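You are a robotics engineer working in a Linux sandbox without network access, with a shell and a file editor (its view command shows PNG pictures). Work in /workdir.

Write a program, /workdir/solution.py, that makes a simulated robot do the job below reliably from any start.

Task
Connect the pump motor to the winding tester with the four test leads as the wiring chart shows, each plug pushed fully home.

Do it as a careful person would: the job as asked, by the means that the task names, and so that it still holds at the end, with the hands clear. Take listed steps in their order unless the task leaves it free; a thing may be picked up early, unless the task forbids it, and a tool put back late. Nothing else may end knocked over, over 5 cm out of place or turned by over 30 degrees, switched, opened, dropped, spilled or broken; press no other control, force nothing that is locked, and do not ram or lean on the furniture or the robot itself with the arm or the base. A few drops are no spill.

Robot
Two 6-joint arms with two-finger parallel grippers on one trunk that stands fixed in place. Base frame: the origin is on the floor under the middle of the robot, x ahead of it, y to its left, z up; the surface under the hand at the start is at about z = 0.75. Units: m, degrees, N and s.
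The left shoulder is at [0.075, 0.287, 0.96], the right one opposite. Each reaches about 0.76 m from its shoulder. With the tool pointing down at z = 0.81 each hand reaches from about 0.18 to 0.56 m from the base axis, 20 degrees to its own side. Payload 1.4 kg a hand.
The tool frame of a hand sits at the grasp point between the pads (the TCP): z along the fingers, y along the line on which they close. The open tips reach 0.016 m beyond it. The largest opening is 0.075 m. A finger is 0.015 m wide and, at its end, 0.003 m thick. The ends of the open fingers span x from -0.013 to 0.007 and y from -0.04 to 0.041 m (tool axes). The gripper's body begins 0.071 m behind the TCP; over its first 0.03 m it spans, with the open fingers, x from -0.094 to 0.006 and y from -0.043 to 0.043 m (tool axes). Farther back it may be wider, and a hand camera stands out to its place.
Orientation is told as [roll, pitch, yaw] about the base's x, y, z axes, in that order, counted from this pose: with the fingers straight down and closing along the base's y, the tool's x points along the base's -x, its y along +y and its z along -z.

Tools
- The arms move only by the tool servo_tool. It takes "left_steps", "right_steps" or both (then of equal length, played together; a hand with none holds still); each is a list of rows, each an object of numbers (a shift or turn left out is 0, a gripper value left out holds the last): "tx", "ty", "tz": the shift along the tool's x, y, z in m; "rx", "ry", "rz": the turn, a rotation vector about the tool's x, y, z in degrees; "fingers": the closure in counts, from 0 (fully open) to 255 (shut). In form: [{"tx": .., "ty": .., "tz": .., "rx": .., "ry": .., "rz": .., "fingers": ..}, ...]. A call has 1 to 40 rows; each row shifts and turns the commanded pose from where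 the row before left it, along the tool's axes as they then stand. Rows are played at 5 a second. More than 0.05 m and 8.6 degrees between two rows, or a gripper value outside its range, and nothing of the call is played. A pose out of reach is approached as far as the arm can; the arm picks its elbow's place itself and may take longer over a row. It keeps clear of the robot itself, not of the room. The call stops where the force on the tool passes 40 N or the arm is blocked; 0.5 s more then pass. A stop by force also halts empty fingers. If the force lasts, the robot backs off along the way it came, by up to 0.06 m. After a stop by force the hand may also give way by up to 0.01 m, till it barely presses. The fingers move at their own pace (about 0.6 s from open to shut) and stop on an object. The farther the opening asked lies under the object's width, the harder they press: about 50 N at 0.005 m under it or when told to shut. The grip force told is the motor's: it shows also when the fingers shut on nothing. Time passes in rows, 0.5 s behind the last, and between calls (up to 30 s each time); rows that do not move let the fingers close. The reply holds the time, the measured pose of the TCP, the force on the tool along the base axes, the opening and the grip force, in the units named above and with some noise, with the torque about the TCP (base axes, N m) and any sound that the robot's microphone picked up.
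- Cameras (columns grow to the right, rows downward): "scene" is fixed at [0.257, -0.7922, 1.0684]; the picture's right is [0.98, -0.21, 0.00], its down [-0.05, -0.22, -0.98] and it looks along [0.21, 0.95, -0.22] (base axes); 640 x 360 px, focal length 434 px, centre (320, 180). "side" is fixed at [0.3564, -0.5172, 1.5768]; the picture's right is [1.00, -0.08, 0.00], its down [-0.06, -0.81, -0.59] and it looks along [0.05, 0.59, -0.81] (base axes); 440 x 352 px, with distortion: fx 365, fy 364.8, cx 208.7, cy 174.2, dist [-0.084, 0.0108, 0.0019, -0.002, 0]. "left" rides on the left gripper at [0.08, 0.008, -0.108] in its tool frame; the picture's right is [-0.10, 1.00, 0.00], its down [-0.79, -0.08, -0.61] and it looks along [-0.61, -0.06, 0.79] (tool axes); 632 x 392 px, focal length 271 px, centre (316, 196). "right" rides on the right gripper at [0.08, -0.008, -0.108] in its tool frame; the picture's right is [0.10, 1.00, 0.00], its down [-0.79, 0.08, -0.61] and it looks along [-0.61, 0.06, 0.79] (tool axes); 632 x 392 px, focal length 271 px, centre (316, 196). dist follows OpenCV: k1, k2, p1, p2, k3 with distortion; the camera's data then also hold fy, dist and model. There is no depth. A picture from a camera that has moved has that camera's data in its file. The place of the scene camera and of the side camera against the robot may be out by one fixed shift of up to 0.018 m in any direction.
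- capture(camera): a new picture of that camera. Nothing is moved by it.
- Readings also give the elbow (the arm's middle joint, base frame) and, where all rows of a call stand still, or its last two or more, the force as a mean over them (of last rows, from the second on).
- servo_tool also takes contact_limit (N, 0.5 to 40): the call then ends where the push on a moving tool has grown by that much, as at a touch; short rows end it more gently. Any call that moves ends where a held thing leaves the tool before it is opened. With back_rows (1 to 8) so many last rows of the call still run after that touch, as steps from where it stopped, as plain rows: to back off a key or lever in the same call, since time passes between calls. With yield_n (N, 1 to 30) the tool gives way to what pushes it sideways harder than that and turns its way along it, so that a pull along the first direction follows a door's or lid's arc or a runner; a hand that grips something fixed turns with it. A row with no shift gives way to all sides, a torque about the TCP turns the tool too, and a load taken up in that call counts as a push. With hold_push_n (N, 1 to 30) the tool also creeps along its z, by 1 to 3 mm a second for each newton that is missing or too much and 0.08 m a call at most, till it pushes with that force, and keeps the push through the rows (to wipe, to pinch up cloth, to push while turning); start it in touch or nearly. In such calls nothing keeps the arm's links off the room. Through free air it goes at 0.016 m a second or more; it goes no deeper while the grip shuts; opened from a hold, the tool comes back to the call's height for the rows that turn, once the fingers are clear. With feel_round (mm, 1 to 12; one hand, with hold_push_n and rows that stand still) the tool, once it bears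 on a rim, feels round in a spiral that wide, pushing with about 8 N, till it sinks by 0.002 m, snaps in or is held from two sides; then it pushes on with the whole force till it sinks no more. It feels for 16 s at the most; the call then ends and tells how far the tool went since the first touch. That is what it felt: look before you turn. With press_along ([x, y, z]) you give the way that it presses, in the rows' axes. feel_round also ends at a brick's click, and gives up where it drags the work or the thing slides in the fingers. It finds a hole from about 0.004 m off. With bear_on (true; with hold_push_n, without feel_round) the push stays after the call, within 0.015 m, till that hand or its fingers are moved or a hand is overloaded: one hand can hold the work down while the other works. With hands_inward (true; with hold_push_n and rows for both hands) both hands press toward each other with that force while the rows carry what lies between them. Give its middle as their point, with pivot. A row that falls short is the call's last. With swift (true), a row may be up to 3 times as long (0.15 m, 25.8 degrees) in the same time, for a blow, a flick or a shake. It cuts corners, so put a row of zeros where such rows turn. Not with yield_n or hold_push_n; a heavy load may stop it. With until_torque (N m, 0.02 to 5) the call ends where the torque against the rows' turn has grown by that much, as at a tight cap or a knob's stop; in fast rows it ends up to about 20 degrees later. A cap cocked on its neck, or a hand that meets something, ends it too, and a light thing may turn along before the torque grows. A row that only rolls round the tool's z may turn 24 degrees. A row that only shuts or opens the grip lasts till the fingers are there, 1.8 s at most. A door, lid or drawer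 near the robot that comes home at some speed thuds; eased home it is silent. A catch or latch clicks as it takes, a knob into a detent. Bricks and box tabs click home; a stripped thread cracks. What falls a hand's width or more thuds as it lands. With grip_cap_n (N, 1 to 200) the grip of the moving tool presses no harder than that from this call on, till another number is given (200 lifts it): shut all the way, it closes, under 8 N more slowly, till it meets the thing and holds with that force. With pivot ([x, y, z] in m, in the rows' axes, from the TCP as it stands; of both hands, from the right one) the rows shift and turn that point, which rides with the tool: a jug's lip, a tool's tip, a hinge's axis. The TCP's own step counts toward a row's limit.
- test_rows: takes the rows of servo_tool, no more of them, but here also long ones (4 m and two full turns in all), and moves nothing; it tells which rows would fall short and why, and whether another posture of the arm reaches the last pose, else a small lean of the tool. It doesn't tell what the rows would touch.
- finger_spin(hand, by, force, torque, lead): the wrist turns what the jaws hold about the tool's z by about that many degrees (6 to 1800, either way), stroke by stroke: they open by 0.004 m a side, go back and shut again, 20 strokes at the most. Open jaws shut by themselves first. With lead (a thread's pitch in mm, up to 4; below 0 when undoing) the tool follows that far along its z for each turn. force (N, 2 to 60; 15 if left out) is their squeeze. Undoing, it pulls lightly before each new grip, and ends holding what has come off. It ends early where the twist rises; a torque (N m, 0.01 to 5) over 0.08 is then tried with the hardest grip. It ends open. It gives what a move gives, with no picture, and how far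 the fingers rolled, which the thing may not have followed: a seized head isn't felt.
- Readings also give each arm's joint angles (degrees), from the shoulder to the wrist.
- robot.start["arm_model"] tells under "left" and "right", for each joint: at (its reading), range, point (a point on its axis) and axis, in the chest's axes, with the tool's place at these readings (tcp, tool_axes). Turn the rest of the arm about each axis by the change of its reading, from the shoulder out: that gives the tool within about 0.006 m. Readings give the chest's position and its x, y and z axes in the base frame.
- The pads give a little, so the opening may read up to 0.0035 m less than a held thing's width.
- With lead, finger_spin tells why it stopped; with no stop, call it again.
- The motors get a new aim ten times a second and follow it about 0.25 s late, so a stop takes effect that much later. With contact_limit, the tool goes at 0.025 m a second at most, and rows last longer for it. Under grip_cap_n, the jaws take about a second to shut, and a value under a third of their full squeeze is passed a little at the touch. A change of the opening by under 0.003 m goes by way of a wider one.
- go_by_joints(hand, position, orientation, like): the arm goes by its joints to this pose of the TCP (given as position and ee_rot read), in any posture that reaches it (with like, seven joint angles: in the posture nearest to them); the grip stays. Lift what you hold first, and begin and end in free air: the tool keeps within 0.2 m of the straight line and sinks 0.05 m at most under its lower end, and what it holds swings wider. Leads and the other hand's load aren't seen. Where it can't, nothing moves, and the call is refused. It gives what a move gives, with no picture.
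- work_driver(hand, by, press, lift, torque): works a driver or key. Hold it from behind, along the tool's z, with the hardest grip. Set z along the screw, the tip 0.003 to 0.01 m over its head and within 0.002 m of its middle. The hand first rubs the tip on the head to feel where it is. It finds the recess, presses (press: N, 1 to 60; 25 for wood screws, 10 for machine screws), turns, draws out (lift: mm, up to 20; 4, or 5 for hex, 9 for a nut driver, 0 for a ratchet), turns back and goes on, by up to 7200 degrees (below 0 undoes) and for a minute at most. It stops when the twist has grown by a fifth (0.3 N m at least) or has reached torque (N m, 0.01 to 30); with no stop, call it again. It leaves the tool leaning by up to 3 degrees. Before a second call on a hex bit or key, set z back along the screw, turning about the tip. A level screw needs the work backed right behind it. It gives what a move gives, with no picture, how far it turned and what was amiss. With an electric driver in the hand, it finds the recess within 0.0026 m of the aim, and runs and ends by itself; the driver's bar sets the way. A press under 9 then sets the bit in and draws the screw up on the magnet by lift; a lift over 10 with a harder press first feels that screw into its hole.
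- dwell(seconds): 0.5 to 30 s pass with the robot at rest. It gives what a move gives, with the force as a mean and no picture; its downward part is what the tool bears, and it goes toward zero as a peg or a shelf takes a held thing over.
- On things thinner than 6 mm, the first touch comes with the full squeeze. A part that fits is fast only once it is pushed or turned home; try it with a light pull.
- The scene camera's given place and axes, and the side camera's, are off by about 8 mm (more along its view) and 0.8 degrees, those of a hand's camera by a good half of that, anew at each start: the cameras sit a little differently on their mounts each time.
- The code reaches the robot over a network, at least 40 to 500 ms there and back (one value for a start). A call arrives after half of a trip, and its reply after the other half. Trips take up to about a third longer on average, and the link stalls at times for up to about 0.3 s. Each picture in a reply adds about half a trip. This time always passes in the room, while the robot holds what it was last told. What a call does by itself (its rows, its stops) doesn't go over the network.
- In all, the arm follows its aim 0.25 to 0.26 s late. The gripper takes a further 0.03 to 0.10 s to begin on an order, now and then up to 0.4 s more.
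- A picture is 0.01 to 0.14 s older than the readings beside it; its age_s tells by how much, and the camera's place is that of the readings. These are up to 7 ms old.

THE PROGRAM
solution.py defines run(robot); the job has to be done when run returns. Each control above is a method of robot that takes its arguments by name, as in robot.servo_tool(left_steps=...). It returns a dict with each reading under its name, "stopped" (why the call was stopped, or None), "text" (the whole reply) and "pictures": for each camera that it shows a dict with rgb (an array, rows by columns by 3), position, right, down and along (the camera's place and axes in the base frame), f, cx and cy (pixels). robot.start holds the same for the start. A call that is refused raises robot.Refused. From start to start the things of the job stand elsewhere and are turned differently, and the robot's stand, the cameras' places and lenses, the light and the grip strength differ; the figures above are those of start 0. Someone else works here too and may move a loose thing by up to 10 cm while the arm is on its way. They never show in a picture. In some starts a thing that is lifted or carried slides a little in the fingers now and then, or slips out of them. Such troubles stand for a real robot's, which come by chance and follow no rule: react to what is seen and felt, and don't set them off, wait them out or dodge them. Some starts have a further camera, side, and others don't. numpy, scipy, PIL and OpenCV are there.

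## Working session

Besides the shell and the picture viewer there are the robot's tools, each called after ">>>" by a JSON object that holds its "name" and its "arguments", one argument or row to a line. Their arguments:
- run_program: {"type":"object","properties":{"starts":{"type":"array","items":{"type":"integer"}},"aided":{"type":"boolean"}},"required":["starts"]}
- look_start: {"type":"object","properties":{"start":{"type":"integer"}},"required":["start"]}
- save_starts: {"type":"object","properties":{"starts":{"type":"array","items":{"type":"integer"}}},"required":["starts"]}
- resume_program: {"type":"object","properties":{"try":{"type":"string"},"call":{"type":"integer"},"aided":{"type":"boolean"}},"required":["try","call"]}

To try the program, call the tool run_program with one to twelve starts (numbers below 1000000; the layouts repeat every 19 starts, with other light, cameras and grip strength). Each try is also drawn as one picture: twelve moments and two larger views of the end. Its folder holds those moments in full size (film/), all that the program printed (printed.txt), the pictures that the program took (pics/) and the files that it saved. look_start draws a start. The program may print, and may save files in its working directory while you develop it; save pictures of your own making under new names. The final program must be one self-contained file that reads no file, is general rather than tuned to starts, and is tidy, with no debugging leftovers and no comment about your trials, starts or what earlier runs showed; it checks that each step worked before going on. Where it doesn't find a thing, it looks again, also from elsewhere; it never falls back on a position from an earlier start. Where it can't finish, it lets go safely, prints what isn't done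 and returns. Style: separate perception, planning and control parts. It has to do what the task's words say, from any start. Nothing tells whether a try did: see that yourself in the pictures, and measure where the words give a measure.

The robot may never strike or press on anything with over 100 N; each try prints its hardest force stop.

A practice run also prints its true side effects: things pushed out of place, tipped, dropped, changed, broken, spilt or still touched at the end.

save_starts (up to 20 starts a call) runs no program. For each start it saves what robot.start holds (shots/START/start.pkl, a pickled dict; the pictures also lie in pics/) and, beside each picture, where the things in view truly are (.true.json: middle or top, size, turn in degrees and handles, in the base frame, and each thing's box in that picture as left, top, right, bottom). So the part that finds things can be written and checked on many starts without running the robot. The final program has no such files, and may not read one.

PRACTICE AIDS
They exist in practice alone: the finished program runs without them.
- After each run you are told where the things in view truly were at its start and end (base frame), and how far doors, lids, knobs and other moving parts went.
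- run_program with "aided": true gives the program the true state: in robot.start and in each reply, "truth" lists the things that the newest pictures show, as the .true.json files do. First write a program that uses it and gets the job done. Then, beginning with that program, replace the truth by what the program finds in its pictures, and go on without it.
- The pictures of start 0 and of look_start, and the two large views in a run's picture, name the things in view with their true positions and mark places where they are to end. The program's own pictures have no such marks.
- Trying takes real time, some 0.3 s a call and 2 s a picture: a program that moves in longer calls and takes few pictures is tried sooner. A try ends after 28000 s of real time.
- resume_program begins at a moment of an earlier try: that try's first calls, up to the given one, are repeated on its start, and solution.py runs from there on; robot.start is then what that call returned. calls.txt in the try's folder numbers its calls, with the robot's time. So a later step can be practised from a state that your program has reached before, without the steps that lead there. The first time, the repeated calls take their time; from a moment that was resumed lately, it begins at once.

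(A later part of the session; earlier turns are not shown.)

```bash
cd /workdir && cat parts/geo.py parts/picture.py parts/panel.py; cut -c1-150 parts/ink.py
```

```text
import base64
import itertools
import zlib
from collections import Counter, namedtuple

import cv2
import numpy as np
from scipy import ndimage
from scipy.optimize import least_squares
from scipy.spatial.transform import Rotation

# ======================================================================================
# Geometry
# ======================================================================================

X, Y, Z = np.eye(3)
HANDS = ("left", "right")
SIDE = {"left": 1, "right": -1}
OTHER = {"left": "right", "right": "left"}


def unit(v):
    v = np.asarray(v, float)
    return v / np.linalg.norm(v, axis=-1, keepdims=True)


def turn(axis, degrees):
    """Rotation matrices about an axis; both arguments broadcast."""
    vec = np.asarray(axis, float) * np.radians(np.asarray(degrees, float))[..., None]
    return Rotation.from_rotvec(vec.reshape(-1, 3)).as_matrix().reshape(vec.shape + (3,))


def frame(rot, pos):
    """Homogeneous transforms from rotations and positions; both broadcast."""
    rot, pos = np.asarray(rot, float), np.asarray(pos, float)
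    out = np.zeros(np.broadcast_shapes(rot.shape[:-2], pos.shape[:-1]) + (4, 4))
    out[..., :3, :3], out[..., :3, 3], out[..., 3, 3] = rot, pos, 1.0
    return out


def twist(v):
    """The transform of a shift (m) and a rotation vector (rad), six numbers in all."""
    v = np.asarray(v, float)
    return frame(Rotation.from_rotvec(v[..., 3:]).as_matrix(), v[..., :3])


def untwist(pose):
    return np.concatenate([pose[..., :3, 3], Rotation.from_matrix(pose[..., :3, :3]).as_rotvec()], -1)


def inverse(pose):
    rot = np.swapaxes(pose[..., :3, :3], -1, -2)
    return frame(rot, -np.einsum("...ij,...j->...i", rot, pose[..., :3, 3]))


def apply(pose, points):
    return np.asarray(points, float) @ np.swapaxes(pose[..., :3, :3], -1, -2) + (
        pose[:3, 3] if pose.ndim == 2 else pose[..., None, :3, 3])


def shifted(pose, shift):
    return frame(pose[..., :3, :3], pose[..., :3, 3] + shift)


def heading(degrees):
    a = np.radians(degrees)
    return np.stack([np.cos(a), np.sin(a), np.zeros_like(a)], -1)


def azimuth(v):
    return np.degrees(np.arctan2(v[..., 1], v[..., 0]))


def wrap(degrees):
    return (degrees + 180.0) % 360.0 - 180.0


def angle_between(a, b):
    return np.degrees(np.arccos(np.clip(np.sum(unit(a) * unit(b), -1), -1, 1)))


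def hand_rotation(toward, tilt, lean=0.0):
    """Fingers down with the camera on the side `toward` (an azimuth), then the fingers
    tilted that way by `tilt` and leant sideways about that direction by `lean`."""
    return turn(Z, toward) @ turn(X, lean) @ turn(Y, -np.asarray(tilt, float)) @ np.diag([1.0, -1, -1])


def box_corners(low, high):
    return np.array(list(itertools.product(*zip(low, high))))


def robust_fit(misses, start, steps, rounds=6):
    """Gauss-Newton on `misses(x)`, which gives the misses and a weight for each."""
    x = np.array(start, float)
    for _ in range(rounds):
        miss, weight = misses(x)
        slopes = np.array([misses(x + steps * e)[0] - miss for e in np.eye(len(x))])
        x -= steps * np.linalg.solve(slopes * weight @ slopes.T, slopes @ (weight * miss))
    return x


def straight_line(start, goal, step, max_turn=8.0):
    """Evenly spaced poses after `start` up to `goal`."""
    spin = Rotation.from_matrix(start[:3, :3].T @ goal[:3, :3]).as_rotvec()
    shift = goal[:3, 3] - start[:3, 3]
    count = int(np.ceil(max(np.linalg.norm(shift) / step, np.degrees(np.linalg.norm(spin)) / max_turn, 1)))
    share = np.arange(1, count + 1)[:, None] / count
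    return frame(start[:3, :3] @ Rotation.from_rotvec(share * spin).as_matrix(), start[:3, 3] + share * shift)


class Kinematics:
    """Forward and closed-form inverse kinematics of one arm; joint angles in degrees."""

    JOINTS = [0, 1, 3, 4, 5, 6]
    STRAIGHT_UP = np.array([0.0, 0, 0, 0, 90, 0])

    def __init__(self, model, chest, side):
        self.side = side
        self.at = np.array(model["at"])[self.JOINTS]
        self.low, self.high = np.array(model["range"])[self.JOINTS].T
        self.points = np.array(model["point"])[self.JOINTS] + chest
        self.axes = unit(np.array(model["axis"])[self.JOINTS])
        self.tool = frame(Rotation.from_matrix(np.array(model["tool_axes"]).T).as_matrix(),
                          np.array(model["tcp"]) + chest)
        tool, p, _ = self.chain(self.STRAIGHT_UP)
        self.shoulder = np.array([p[0, 0], p[0, 1], p[1, 2]])
        self.shoulder_offset = p[1, 0] - p[0, 0]
        self.upper = p[2, 2] - p[1, 2]
        self.fore = np.linalg.norm(p[3] - p[2])
        self.fore_angle = np.arctan2(p[2, 0] - p[3, 0], p[3, 2] - p[2, 2])
        self.wrist = p[4, 2] - p[3, 2]
        self.wrist_in_tool = np.array([p[5, 0] - tool[0, 3], 0.0, p[4, 2] - tool[2, 3]])

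    def chain(self, q):
        """The tool's pose, a point on each joint's axis and these axes."""
        q = np.asarray(q, float)
        pose, points, axes = np.eye(4), [], []
        for i, (point, axis) in enumerate(zip(self.points, self.axes)):
            rot = turn(axis, q[..., i] - self.at[i])
            pose = pose @ frame(rot, point - rot @ point)
            points.append(pose[..., :3, :3] @ point + pose[..., :3, 3])
            axes.append(pose[..., :3, :3] @ axis)
        return pose @ self.tool, np.stack(points, -2), np.stack(axes, -2)

    def forward(self, q):
        return self.chain(q)[0]

    def levers(self, q):
        """The lever of the hand's weight about each joint."""
        tool, points, axes = self.chain(q)
        return np.sum(axes * np.cross(apply(tool, [[-0.04, 0.0, -0.10]]) - points, -Z), -1)

    def solve(self, pose):
        """Joint angles for tool poses and their least distance from a limit (negative: out of reach)."""
        d = pose[..., :3, :3] @ self.wrist_in_tool + pose[..., :3, 3] - self.shoulder
        yaw = azimuth(d)
        rot = turn(Z, -yaw) @ pose[..., :3, :3]
        sideways = np.degrees(np.arcsin(np.clip(rot[..., 1, 2], -1, 1)))
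        pitch = np.arctan2(rot[..., 0, 2], rot[..., 2, 2])
        rest = turn(X, sideways) @ turn(Y, -np.degrees(pitch)) @ rot
        roll = np.degrees(np.arctan2(rest[..., 1, 0], rest[..., 0, 0]))
        out = np.hypot(d[..., 0], d[..., 1]) - self.shoulder_offset - self.wrist * np.sin(pitch)
        up = d[..., 2] - self.wrist * np.cos(pitch)
        cosine = (out ** 2 + up ** 2 - self.upper ** 2 - self.fore ** 2) / (2 * self.upper * self.fore)
        bend = np.arccos(np.clip(cosine, -1, 1))
        lift = np.arctan2(out, up) - np.arctan2(self.fore * np.sin(bend), self.upper + self.fore * np.cos(bend))
        elbow = bend + self.fore_angle
        q = np.stack([-self.side * yaw, np.degrees(lift), np.degrees(elbow), wrap(np.degrees(pitch - lift - elbow)),
                      90.0 + self.side * sideways, -self.side * roll], -1)
        margin = np.minimum(self.margin(q), np.degrees(bend) - 15.0)
        return q, np.where(np.abs(cosine) <= 1, margin, -90.0)

    def margin(self, q):
        return np.minimum(q - self.low, self.high - q).min(-1)


# ======================================================================================
# Perception
# ======================================================================================

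def blur(image, sigma):
    return cv2.GaussianBlur(image, (0, 0), sigma).reshape(image.shape)


def grow(mask, radius):
    size = 2 * int(round(radius)) + 1
    return cv2.dilate(mask.astype(np.uint8), cv2.getStructuringElement(cv2.MORPH_ELLIPSE, (size, size))) > 0


def camera_pose(data):
    axes = np.array([data["right"], data["down"], data["along"]], float).T
    return frame(Rotation.from_matrix(axes).as_matrix(), data["position"])


class Picture:
    """A pinhole picture with the best known pose of its camera."""

    def __init__(self, data, pose):
        self.rgb = np.asarray(data["rgb"], np.float32)
        self.pose = pose
        self.f = float(data["f"])
        self.centre = np.array([data["cx"], data["cy"]]) - 0.5
        self.size = np.array(self.rgb.shape[1::-1])
        self.free = np.ones(self.rgb.shape[:2], bool)
        hue, self.saturation, self.value = cv2.split(cv2.cvtColor(blur(self.rgb, 0.7) / 255, cv2.COLOR_RGB2HSV))
        vivid = (self.saturation > 0.42) & (self.value > 0.08)
        self.masks = {colour: vivid & ((hue - low) % 360 < high - low) for colour, (low, high) in HUES.items()}
        self.masks["blue"] &= ~grow(self.masks["red"], 2)

    def pixels(self, in_camera):
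        return in_camera[..., :2] / np.maximum(in_camera[..., 2:], 1e-3) * self.f + self.centre

    def project(self, points):
        return self.pixels((np.asarray(points) - self.pose[:3, 3]) @ self.pose[:3, :3])

    def rays(self, pixels):
        """Directions in the camera's frame, of unit depth."""
        flat = (np.asarray(pixels, float) - self.centre) / self.f
        return np.concatenate([flat, np.ones(flat.shape[:-1] + (1,))], -1)

    def on_level(self, pixels, height):
        rays = self.rays(pixels) @ self.pose[:3, :3].T
        return self.pose[:3, 3] + rays * (height - self.pose[2, 3]) / np.minimum(rays[..., 2:], -1e-3)

    def pixels_per_metre(self, point):
        return self.f / max((point - self.pose[:3, 3]) @ self.pose[:3, 2], 0.02)

    def sample(self, image, points):
        """The image's values at a grid of points; 0 outside the picture."""
        uv = self.project(points).astype(np.float32)
        return cv2.remap(image.astype(np.float32), uv[..., 0], uv[..., 1], cv2.INTER_LINEAR)

    def silhouette(self, hulls):
        mask = np.zeros(self.free.shape, np.uint8)
        for points in hulls:
            if ((points - self.pose[:3, 3]) @ self.pose[:3, 2]).max() > 0.02:
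                corners = np.int32(np.clip(self.project(points), -8000, 8000) * 8)
                cv2.fillConvexPoly(mask, cv2.convexHull(corners), 1, shift=3)
        return mask > 0

    def cover(self, hulls, margin):
        """Marks what these convex things may hide."""
        self.free &= ~grow(self.silhouette(hulls), margin)


def find_fingertips(pictures, mount):
    """The open fingers' tips, as points of the tool's frame and rays of its camera. The fingers are
    the grey shapes that stay in place while the background changes."""
    picture = pictures[0]
    vivid = np.minimum(np.max([p.saturation * p.value / (p.value + 0.04) for p in pictures], 0), 0.45)
    found = []
    for side, sections in zip((-1, 1), finger_sections(FULL_GAP)):
        tip = (FINGERTIP + [0, FULL_GAP / 2, 0]) * [1, side, 1]
        expected = picture.pixels(apply(inverse(mount), tip))
        corners = picture.pixels(apply(inverse(mount), sections[:3].reshape(-1, 3))) - expected + [16, 10]
        wedge = np.zeros((36, 33), np.uint8)
        cv2.fillConvexPoly(wedge, cv2.convexHull(np.int32(corners * 8)), 255, cv2.LINE_AA, 3)
        left, top = np.maximum(expected - [56, 50], 0).astype(int)
        score = cv2.matchTemplate(vivid[top:top + 116, left:left + 113], -wedge.astype(np.float32), cv2.TM_CCOEFF_NORMED)
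        score = cv2.resize(score, None, fx=5, fy=5, interpolation=cv2.INTER_CUBIC)
        if score.max() < 0.75:
            return None
        at = (np.array(np.unravel_index(score.argmax(), score.shape))[::-1] - 2) / 5
        found.append((tip, picture.rays(at + [left + 16, top + 10])))
    return tuple(map(np.array, zip(*found)))


class Panel:
    """The printed socket plate of a device. Its frame lies in the middle of the row of sockets,
    x away from the robot, y to the left, z up."""

    CELL = 0.0005
    NEAR, FAR, HALF_WIDTH, BORDER = -0.040, 0.022, 0.088, 0.008
    DEPTH_SCALE = {"motor": 0.993, "tester": 0.985}

    def __init__(self, name):
        self.name = name
        x = np.arange(self.FAR + self.BORDER - self.CELL / 2, self.NEAR - self.BORDER, -self.CELL)[:, None]
        y = np.arange(self.HALF_WIDTH + self.BORDER - self.CELL / 2, -self.HALF_WIDTH - self.BORDER, -self.CELL)[None]
        self.from_cells = np.array([[0, -self.CELL, x[0, 0]], [-self.CELL, 0, y[0, 0]], [0, 0, 1]])
        self.from_cells[0] *= self.DEPTH_SCALE[name]
        beyond = np.maximum(np.maximum(x - self.FAR, self.NEAR - x), np.abs(y) - self.HALF_WIDTH)
        ink = np.zeros(beyond.shape, np.float32)
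        bits = np.unpackbits(np.frombuffer(zlib.decompress(base64.b64decode(LETTERING[name])), np.uint8))
        ink[98:132, 36:348] = bits.reshape(34, 312)
        for socket_y in SOCKET_Y:
            ink += 0.7 * np.clip((0.0023 - np.hypot(x, y - socket_y)) / self.CELL + 0.5, 0, 1)
        trusted = beyond < 0.004
        if name == "motor":
            trusted &= x < self.FAR - 0.003
        else:
            trusted &= x > self.NEAR + 0.002
        self.layers = np.dstack([ink, beyond > 0, trusted]).astype(np.float32)

    def search(self, picture, guess, reach, turns):
        """Slides the lettering over the picture, within `reach` of the guessed pose and at the given
        turns from it. Returns the best pose and its correlation."""
        cell = 0.0015
        template = blur(cv2.resize(self.layers[22:-20, 27:-27, 0], None, fx=1 / 3, fy=1 / 3,
                                   interpolation=cv2.INTER_AREA), 0.8)
        middle = self.from_cells @ [26.5 + 1.5 * template.shape[1], 21.5 + 1.5 * template.shape[0], 1]
        pad = np.ceil(np.asarray(reach) / cell).astype(int)
        rows, cols = template.shape + 2 * pad
        x, y = np.meshgrid((rows - 1) / 2 - np.arange(rows), (cols - 1) / 2 - np.arange(cols), indexing="ij")
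        grid = np.dstack([x * cell + middle[0], y * cell + middle[1], np.zeros_like(x)])
        grey = picture.rgb.min(2)
        best = (guess, 0.0)
        for degrees in turns:
            pose = guess @ frame(turn(Z, degrees), np.zeros(3))
            flat = picture.sample(grey, apply(pose, grid))
            paper = cv2.morphologyEx(flat, cv2.MORPH_CLOSE, np.ones((5, 5), np.uint8))
            ink = blur((paper - flat) / (paper + 60.0), 0.6)
            ink[::2, ::2] += 0.02
            score = cv2.matchTemplate(ink, template, cv2.TM_CCOEFF_NORMED)
            at = np.unravel_index(score.argmax(), score.shape)
            if score[at] > best[1]:
                best = (pose @ frame(np.eye(3), np.r_[(pad - at) * cell, 0.0]), float(score[at]))
        return best

    def render(self, picture, in_camera, origin, size):
        """The plate's layers as a window of the picture would show them."""
        centre = (picture.centre - origin) * 2 + 0.5
        lens = np.array([[2 * picture.f, 0, centre[0]], [0, 2 * picture.f, centre[1]], [0, 0, 1]])
        warp = lens @ in_camera[:3, [0, 1, 3]] @ self.from_cells
        smooth = blur(self.layers, max(0.25 * np.linalg.norm(in_camera[:3, 3]) / picture.f / self.CELL, 0.4))
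        fine = cv2.warpPerspective(smooth, warp, tuple(int(n) for n in 2 * size))
        return cv2.resize(fine, tuple(int(n) for n in size), interpolation=cv2.INTER_AREA)

    def align(self, picture, guess):
        """Refines the plate's pose by comparing its rendering with the picture.
        Returns the pose in the camera's frame, its information matrix and the correlation, or None."""
        pose = inverse(picture.pose) @ guess
        outline = np.array([[x, y, 0] for x in (self.NEAR - 0.01, self.FAR + 0.01) for y in (-0.1, 0.1)])
        corners = picture.pixels(apply(pose, outline))
        origin = np.clip(corners.min(0) - 4, 0, picture.size).astype(int)
        end = np.clip(corners.max(0) + 4, 0, picture.size).astype(int)
        if (end - origin).min() < 12:
            return None
        window = np.s_[origin[1]:end[1], origin[0]:end[0]]
        rgb, per_mm = picture.rgb[window], 0.001 * picture.f / np.linalg.norm(pose[:3, 3])
        rays = picture.rays(np.dstack(np.meshgrid(np.arange(origin[0], end[0]), np.arange(origin[1], end[1]))))
        stroke = np.ones((2 * int(2.5 * per_mm) + 3,) * 2, np.uint8)
        paper = cv2.morphologyEx(blur(rgb.min(2), 0.7), cv2.MORPH_CLOSE, stroke)
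        coloured = blur(rgb.min(2), 0.7) < 0.5 * blur(rgb.max(2), 0.7) - 8
        start = pose
        for sigma in (2.5 * per_mm, 2.5 * per_mm, 1.2 * per_mm, 0.7, 0.7):
            layers = self.render(picture, pose, origin, end - origin)
            trusted = (layers[..., 2] > 0.5) & picture.free[window]
            inner = trusted & ~grow(layers[..., 1] > 0.2, sigma + 1.5)
            if inner.sum() < 300:
                return None
            hidden = inner & ((paper < 0.55 * np.percentile(paper[inner], 75)) | coloured)
            use = trusted & ~grow(hidden, 1.5 + 2 * per_mm) & ~(grow(hidden, 2 + 7 * per_mm) & ~inner)
            if (use & inner).sum() < 300:
                return None
            weight = use.astype(np.float32)[..., None]

            def local(image, width):
                return blur(image * weight, width) / (blur(weight, width) + 1e-4)

            wide = 5.0 * per_mm + sigma
            light = local(rgb.mean(2, keepdims=True), wide) + 10.0
            seen = ((local(rgb, sigma) - local(rgb, wide)) / light)[use]
            for _ in range(3):
                model = blur(self.render(picture, pose, origin, end - origin)[..., :2], 0.7)
                slope_v, slope_u = np.gradient(model, axis=(0, 1))
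                flow = self.flow(picture, pose, rays)
                stack = np.concatenate([model[..., None], slope_u[..., None] * flow[..., None, 0, :]
                                        + slope_v[..., None] * flow[..., None, 1, :]], -1)
                stack = stack.reshape(stack.shape[:2] + (14,)).astype(np.float32)
                stack = (local(stack, sigma) - local(stack, wide))[use].reshape(-1, 2, 7).astype(float)
                paints = np.linalg.lstsq(stack[..., 0], seen, rcond=None)[0]
                fitted = stack[..., 0] @ paints
                miss = seen - fitted
                spread = np.zeros(use.shape, np.float32)
                spread[use] = (miss ** 2).mean(1)
                spread = local(spread[..., None], 2.0 * per_mm)[use][:, 0]
                trust = 1.0 / (spread + 2.0 * np.median(spread) + 1e-5)
                jacobian = -np.einsum("nlk,lc->nck", stack[..., 1:], paints)
                weighted = jacobian * trust[:, None, None] / (30.0 * max(sigma, 1.0) ** 2)
                information = np.einsum("nck,ncj->kj", weighted, jacobian)
                prior = np.diag(1.0 / np.array([0.02, 0.02, 0.02, 0.06, 0.06, 0.06]) ** 2)
                pull = np.einsum("nck,nc->k", weighted, miss) - prior @ untwist(inverse(start) @ pose)
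                pose = pose @ twist(np.linalg.solve(information + prior, pull))
        lettered = np.abs(stack[:, 1, 0]) < 0.02
        if lettered.sum() < 100 or stack[lettered, 0, 0].std() < 0.02:
            return None
        match = -np.corrcoef(seen[lettered].mean(1), stack[lettered, 0, 0])[0, 1]
        return pose, information, match

    @staticmethod
    def flow(picture, pose, rays):
        """How the plate's image moves (pixels) at each ray with a small twist of the plate."""
        depth = pose[:3, 3] @ pose[:3, 2] / np.minimum(rays @ pose[:3, 2], -0.02)
        points = (rays * depth[..., None] - pose[:3, 3]) @ pose[:3, :3]
        rows = (np.eye(3)[:2] - rays[..., :2, None] * Z) * (picture.f / depth)[..., None, None] @ pose[:3, :3]
        return np.concatenate([rows, np.cross(points[..., None, :], rows)], -1)
LETTERING = {
    "motor": (
        "eNrF00F2hCAMAND4WGTpEegxupj3uNi8QW9Gb8IR6I4Fz5QkwGh1Ztm6Mco3AYIA/3IRBcwcWEoTEYfzMiUo/A4XiIajOhLtpqx0FkyS"
        "wfqBSTM15kkZ7RgOZmnpbFG2PovawRwFyRI3K2zxq0xSmCs98hglDGUOwuzXk90GezS25sbmHfu89+huhFlIeGYfg92Uubo9ynDHYDBQ"
        "9uDpnbKdWOGnd0yWMGUW75jUqneenm4IUTozy8zUAS8s+PWSOa7FlbdnTy+Y1yaAnoaXTJMs0M9bmc5LMGkqjc2xH8srZnJrgg3Ndxb2"
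        "DFNrgizlwExnNZp7E2TbXjLZe8iS8MgiDoZJkvBIGUymAciFhGHEKEnqOqbtVzYsLuhuYbaNEX0ThcaIir4LTn4ejuo/1Vk8sHoDZTVa"
        "pDNXDPzWGNAGO3YsCrYeC+kuuAxeo7+/fgAIVToY"),
    "tester": (
        "eNrt1DFO7DAQBuCx/CQ3yHOBEF9jkcLmKhxhJZpFrISpKHMBjkLhiPZJ7woTUVA+0xnJiplJNssigTgAuIrkL8545lcAftdXy3kLTaPo"
        "W+agqTWzNugMSR+9gH6nyCAE2WTmND+ViAXyR5Z1RPS0Z2gCqJJcF7I5ZiHrhBgO7M6DDru1JmGYjSpdps0RuyFm5h+ACSu+ycT+4m35"
        "nyZmmBGzK2G6MPOwVTQigQXsh4GYDdk0M9tEZmqcGcSZub5fWIUYmcWJZa4XPjCiGJlhhXazMDiw4rg2OO2fAnGDLrOt0a6Y0fb9tATx"
        "uWKWzofimdnrh5pZQ6BmNh7YvZzWCnuNtm3ciJY/oF6T3HRcPvqUpLb25dlzbbatXJmYLvmoIQu7eXm85ZvuGS7MdH7ft5ltrh57YeuK"
        "2zYx2iHsZFjGS54GbhL6eNYHYXW1Mp3lwZiw5rjI6KeZhollOvMhXFww2+rOcmiMrzEkCZKKkhBhh2VPmN3NzJkS15IyyZsn+jTH6FEX"
        "alSUrHBfvmCG+1XCCnjzzw/+I7wBWd0LQg=="),
}
```

```bash
cd /workdir && cat parts/plugs.py parts/calib.py
```

```text
def prism(radius, sides, front, back):
    ring = heading(np.arange(sides) * 360.0 / sides) * radius
    return np.vstack([ring + Z * front, ring + Z * back])


PLUG_HULLS = [prism(0.0075, 6, 0.0, -BODY), prism(0.004, 8, -BODY, -BODY - RELIEF),
              prism(0.0021, 6, -BODY - RELIEF, -BODY - RELIEF - 0.008)]
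LYING_SPREAD = np.array([0.01, 0.0015, 0.01, 0.04, 0.3, 0.15])


def lying_plug(face, degrees):
    """The pose of a plug that lies on one of its flats with its pin pointing this way; its y is up."""
    along = heading(degrees)
    return frame(np.stack([np.cross(Z, along), Z + 0 * along, along], -1), face)


def standing_plug(face, toward):
    """The pose of a plug with its pin down, as fingers that point `toward` hold it."""
    return frame(np.array([np.cross(heading(toward), Z), -heading(toward), -Z]).T, face)


def plug_middle(plug):
    return plug[..., :3, 3] - plug[..., :3, 2] * BODY / 2


class Outline:
    """The edge of one colour in a picture, around the place where a plug is expected."""

    def __init__(self, picture, colour, plug):
        self.picture, self.mask = picture, picture.masks[colour]
        self.scale = picture.pixels_per_metre(plug_middle(plug))
        near = picture.silhouette([apply(plug, prism(0.02, 8, 0.012, -BODY - RELIEF - 0.008))])
        self.unknown = ~picture.free | grow(np.any([m for c, m in picture.masks.items() if c != colour], 0), 2)
        self.unknown[[0, -1]] = self.unknown[:, [0, -1]] = True
        slope = -np.dstack(np.gradient(blur(self.mask.astype(np.float32), 1.5))[::-1])
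        points, normals, cut = [], [], []
        for du, dv in ((1, 0), (-1, 0), (0, 1), (0, -1)):
            v, u = np.nonzero((self.mask & near & ~np.roll(self.mask, (-dv, -du), (0, 1)))[1:-1, 1:-1])
            v, u = v + 1, u + 1
            points.append(np.c_[u + du / 2, v + dv / 2])
            normals.append(slope[v, u] + slope[v + dv, u + du] + [1e-3 * du, 1e-3 * dv])
            cut.append(self.unknown[v + dv, u + du])
        self.points, self.normals, self.cut = np.vstack(points), unit(np.vstack(normals)), np.concatenate(cut)

    def misses(self, plug, swell):
        """How far (m) each edge point lies outside the plug's silhouette. Where something may hide
        the rest of the plug, lying inside is no miss."""
        distances = []
        for hull in PLUG_HULLS:
            pixels = self.picture.project(apply(plug, hull))
            corners = pixels[cv2.convexHull(pixels.astype(np.float32), returnPoints=False)[:, 0]]
            edges = np.roll(corners, -1, 0) - corners
            outward = unit(edges[:, ::-1] * [1, -1] + 1e-9)
            beyond = self.points @ outward.T - np.sum(corners * outward, 1)
            facing = (self.normals @ outward.T > -0.5) | self.cut[:, None]
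            distances.append(np.where(facing, beyond, -1e3).max(1))
        miss = (np.min(distances, 0) - swell) / self.scale
        return np.where(self.cut, np.maximum(miss, 0), miss)

    def agreement(self, plug):
        """The visible share of the plug's body, and how well the colour fills it and no more (at best 1)."""
        body = self.picture.silhouette([apply(plug, prism(0.0066, 12, -0.0005, -BODY))])
        whole = 2 * 0.0066 * BODY * self.scale ** 2
        inside = body & (self.mask | ~self.unknown)
        around = self.picture.silhouette([apply(plug, prism(0.012, 12, 0.005, -BODY + 0.004))])
        around &= ~grow(self.picture.silhouette([apply(plug, PLUG_HULLS[0])]), 1 + 0.001 * self.scale) & ~self.unknown
        fill = (self.mask & inside).sum() / max(inside.sum(), 1)
        spill = (self.mask & around).sum() / max(around.sum(), 1)
        return inside.sum() / max(body.sum(), 0.4 * whole), fill - spill


def fit_plug(pictures, colour, guess, spread):
    """Fits the plug's silhouette to its colour in the pictures; `spread` tells how far it may be
    from the guess along and about its own axes. Returns its pose and the agreement with each picture."""
    outlines = [Outline(picture, colour, guess) for picture in pictures]
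    spread = np.r_[spread, [0.5] * len(outlines)]
    pivot = frame(np.eye(3), [0.0, 0.0, -BODY / 2])

    def pose(x):
        return guess @ pivot @ twist(x[:6]) @ inverse(pivot)

    def misses(x):
        found = np.concatenate([outline.misses(pose(x), swell) for outline, swell in zip(outlines, x[6:])])
        return np.r_[x / spread, found / 0.0012], np.r_[np.ones(len(x)), 1 / (1 + (found / gate) ** 2) ** 2]

    x = np.zeros(len(spread))
    for gate in (0.008, 0.004, 0.002, 0.001):
        x = robust_fit(misses, x, np.r_[[1e-5] * 3, [1e-3] * 3, [0.01] * len(outlines)], rounds=3)
    return pose(x), np.array([outline.agreement(pose(x)) for outline in outlines])


def find_plugs(picture, colour, low, high):
    """The plugs of this colour that lie on the table between two corners (x, y), each with a score."""
    cell = 0.0015
    x, y = np.meshgrid(np.arange(low[0], high[0], cell), np.arange(low[1], high[1], cell), indexing="ij")
    table = np.dstack([x, y, np.full_like(x, LYING)])
    mask = picture.sample(picture.masks[colour], table)
    metal = picture.sample((picture.saturation < 0.45) & picture.free, table)
    thick = np.argwhere(ndimage.distance_transform_edt(mask > 0.5) * cell > 0.0052)[:4000]
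    turns = np.arange(0, 360, 10)

    def mean(image, along, across):
        offsets = np.array([[a, b, 0.0] for a in along for b in across]) / cell
        at = thick[:, None, None] + np.einsum("tij,nj->tni", turn(Z, turns), offsets)[..., :2]
        return ndimage.map_coordinates(image, np.moveaxis(at, -1, 0), order=0).mean(-1)

    score = (mean(mask, (-0.014, -0.007, 0.007, 0.014), (-0.0045, 0.0045))
             - 0.7 * mean(mask, (0.022, 0.027), (-0.004, 0, 0.004))
             - 0.5 * mean(mask, (-0.023, -0.01, 0.01), (-0.012, 0.012))
             + 0.3 * mean(mask, (-0.021, -0.025, -0.03), (0,))
             + 0.3 * mean(metal, (0.021, 0.024, 0.027), (0,)))
    found = []
    while score.size and score.max() > 0.85:
        i, t = np.unravel_index(score.argmax(), score.shape)
        guess = lying_plug(table[tuple(thick[i])] + heading(turns[t]) * BODY / 2, turns[t])
        plug, [(visible, agreement)] = fit_plug([picture], colour, guess, LYING_SPREAD)
        if visible > 0.6 and agreement > 0.65:
            found.append((plug, visible * agreement * score[i, t]))
        offset = (thick - thick[i]) * cell @ turn(Z, turns[t])[:2, :2]
        score[(np.abs(offset) < [0.026, 0.011]).all(1)] = 0
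    return found


def find_cables(picture, colour, plugs):
    """Places (x, y) on the table that show this colour, apart from these plugs."""
    hidden = grow(picture.silhouette([apply(plug, hull) for plug in plugs for hull in PLUG_HULLS[:2]]), 2)
    places = picture.on_level(np.argwhere(picture.masks[colour] & ~hidden)[:, ::-1], TABLE + 0.003)[:, :2]
    places = places[(np.abs(places - [0.4, 0.0]) < [0.25, 0.6]).all(1)]
    return np.unique(np.round(places / 0.003), axis=0) * 0.003


class Calibration:
    """Where the hands, their cameras and the two devices really are.

    Each arm has unknown joint offsets, a sag under the hand's weight, a shift of its readings and
    a seat of its camera. These and the devices' places are fitted to all that was seen and touched."""

    ARM_SPREAD = np.r_[[1.6] * 6, [2.0] * 6, [0.003] * 3, [0.0045] * 3, [0.008] * 3]
    ARM_MEAN = np.r_[[0.0] * 6, 0.0, 1.5, 2.8, 6.0, 11.5, 5.0, 0.0, 0.0, 0.006, [0.0] * 6]
    PLATE_NOISE = np.diag(np.array([0.0007, 0.001, 0.0007, 0.006, 0.01, 0.004]) ** 2)

    def __init__(self, kinematics, mounts):
        self.kinematics, self.mounts = kinematics, mounts
        self.arms = {hand: self.ARM_MEAN.copy() for hand in HANDS}
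        self.places = {}
        self.plates = {hand: [] for hand in HANDS}
        self.touches = {hand: [] for hand in HANDS}
        self.sightings = {hand: [] for hand in HANDS}
        self.tips = {}

    def true_joints(self, hand, q):
        return q + self.arms[hand][:6] + self.arms[hand][6:12] * self.kinematics[hand].levers(q)

    def tool(self, hand, q):
        """The tool's pose at these joint readings."""
        return shifted(self.kinematics[hand].forward(self.true_joints(hand, q)), self.arms[hand][12:15])

    def joints(self, hand, tool):
        """The joint readings at which the tool has this pose, and their distance from the limits."""
        q, margin = self.kinematics[hand].solve(shifted(tool, -self.arms[hand][12:15]))
        first = 2 * q - self.true_joints(hand, q)
        read = first + q - self.true_joints(hand, first)
        return read, np.minimum(margin + 2.0, self.kinematics[hand].margin(read))

    def mount(self, hand):
        """The camera's pose in the tool's frame."""
        return self.mounts[hand] @ twist(self.arms[hand][15:])

    def device(self, name):
        return frame(turn(Z, np.degrees(self.places[name][3])), self.places[name][:3])

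    def add_plate(self, hand, q, name, in_camera, information):
        if name not in self.places:
            pose = self.tool(hand, q) @ self.mount(hand) @ in_camera
            self.places[name] = np.r_[pose[:3, 3], np.radians(azimuth(pose[:3, 0]))]
        spread = np.linalg.inv(information + 100 * np.eye(6)) + self.PLATE_NOISE
        self.plates[hand].append((q, name, in_camera, np.linalg.inv(np.linalg.cholesky(spread))))

    def add_touch(self, hand, q, point):
        """A point of the hand was on the table at these joint readings."""
        self.touches[hand].append((q, point))

    def add_sighting(self, hand, q, point, name, on_plate):
        """A point of the hand was seen at this place in a plate's frame."""
        self.sightings[hand].append((q, point, name, on_plate))

    def add_tips(self, hand, points, rays):
        """Points of the fingers were seen along these rays of the hand's camera."""
        self.tips[hand] = (points, rays)

    def fit(self):
        names, size = list(self.places), len(self.ARM_MEAN)

        def misses(x):
            self.arms = dict(zip(HANDS, x[:2 * size].reshape(2, -1)))
            self.places = dict(zip(names, x[2 * size:].reshape(-1, 4)))
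            sure = [(self.arms[hand] - self.ARM_MEAN) / self.ARM_SPREAD for hand in HANDS]
            sure.append([(self.places[name][2] - TABLE - PLATE_HEIGHT[name]) / 0.001 for name in names])
            sure = np.concatenate(sure)
            found = np.concatenate([part for hand in HANDS for part in self.misses(hand)] + [[]])
            return np.r_[sure, found], np.r_[np.ones(len(sure)), 1 / np.sqrt(1 + (found / 2) ** 2)]

        start = np.concatenate([self.arms[hand] for hand in HANDS] + [self.places[name] for name in names])
        steps = np.r_[self.ARM_SPREAD, self.ARM_SPREAD, [0.01] * 4 * len(names)] * 0.01
        misses(robust_fit(misses, start, steps, rounds=2))

    def misses(self, hand):
        if self.plates[hand]:
            q, names, in_camera, whiten = zip(*self.plates[hand])
            devices = {name: inverse(self.device(name)) for name in self.places}
            seen = self.tool(hand, np.array(q)) @ self.mount(hand) @ np.array(in_camera)
            yield np.einsum("nij,nj->ni", whiten, untwist(np.array([devices[n] for n in names]) @ seen)).ravel()
        if self.touches[hand]:
            q, points = map(np.array, zip(*self.touches[hand]))
            yield (apply(self.tool(hand, q), points[:, None])[:, 0, 2] - TABLE) / 0.001
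        if self.sightings[hand]:
            q, points, names, on_plate = zip(*self.sightings[hand])
            places = [apply(self.device(name), place) for name, place in zip(names, on_plate)]
            yield (apply(self.tool(hand, np.array(q)), np.array(points)[:, None])[:, 0] - places).ravel() / 0.0012
        if hand in self.tips:
            points, rays = self.tips[hand]
            seen = apply(inverse(self.mount(hand)), points)
            yield (seen[:, :2] / seen[:, 2:] - rays[:, :2]).ravel() / 0.002
```

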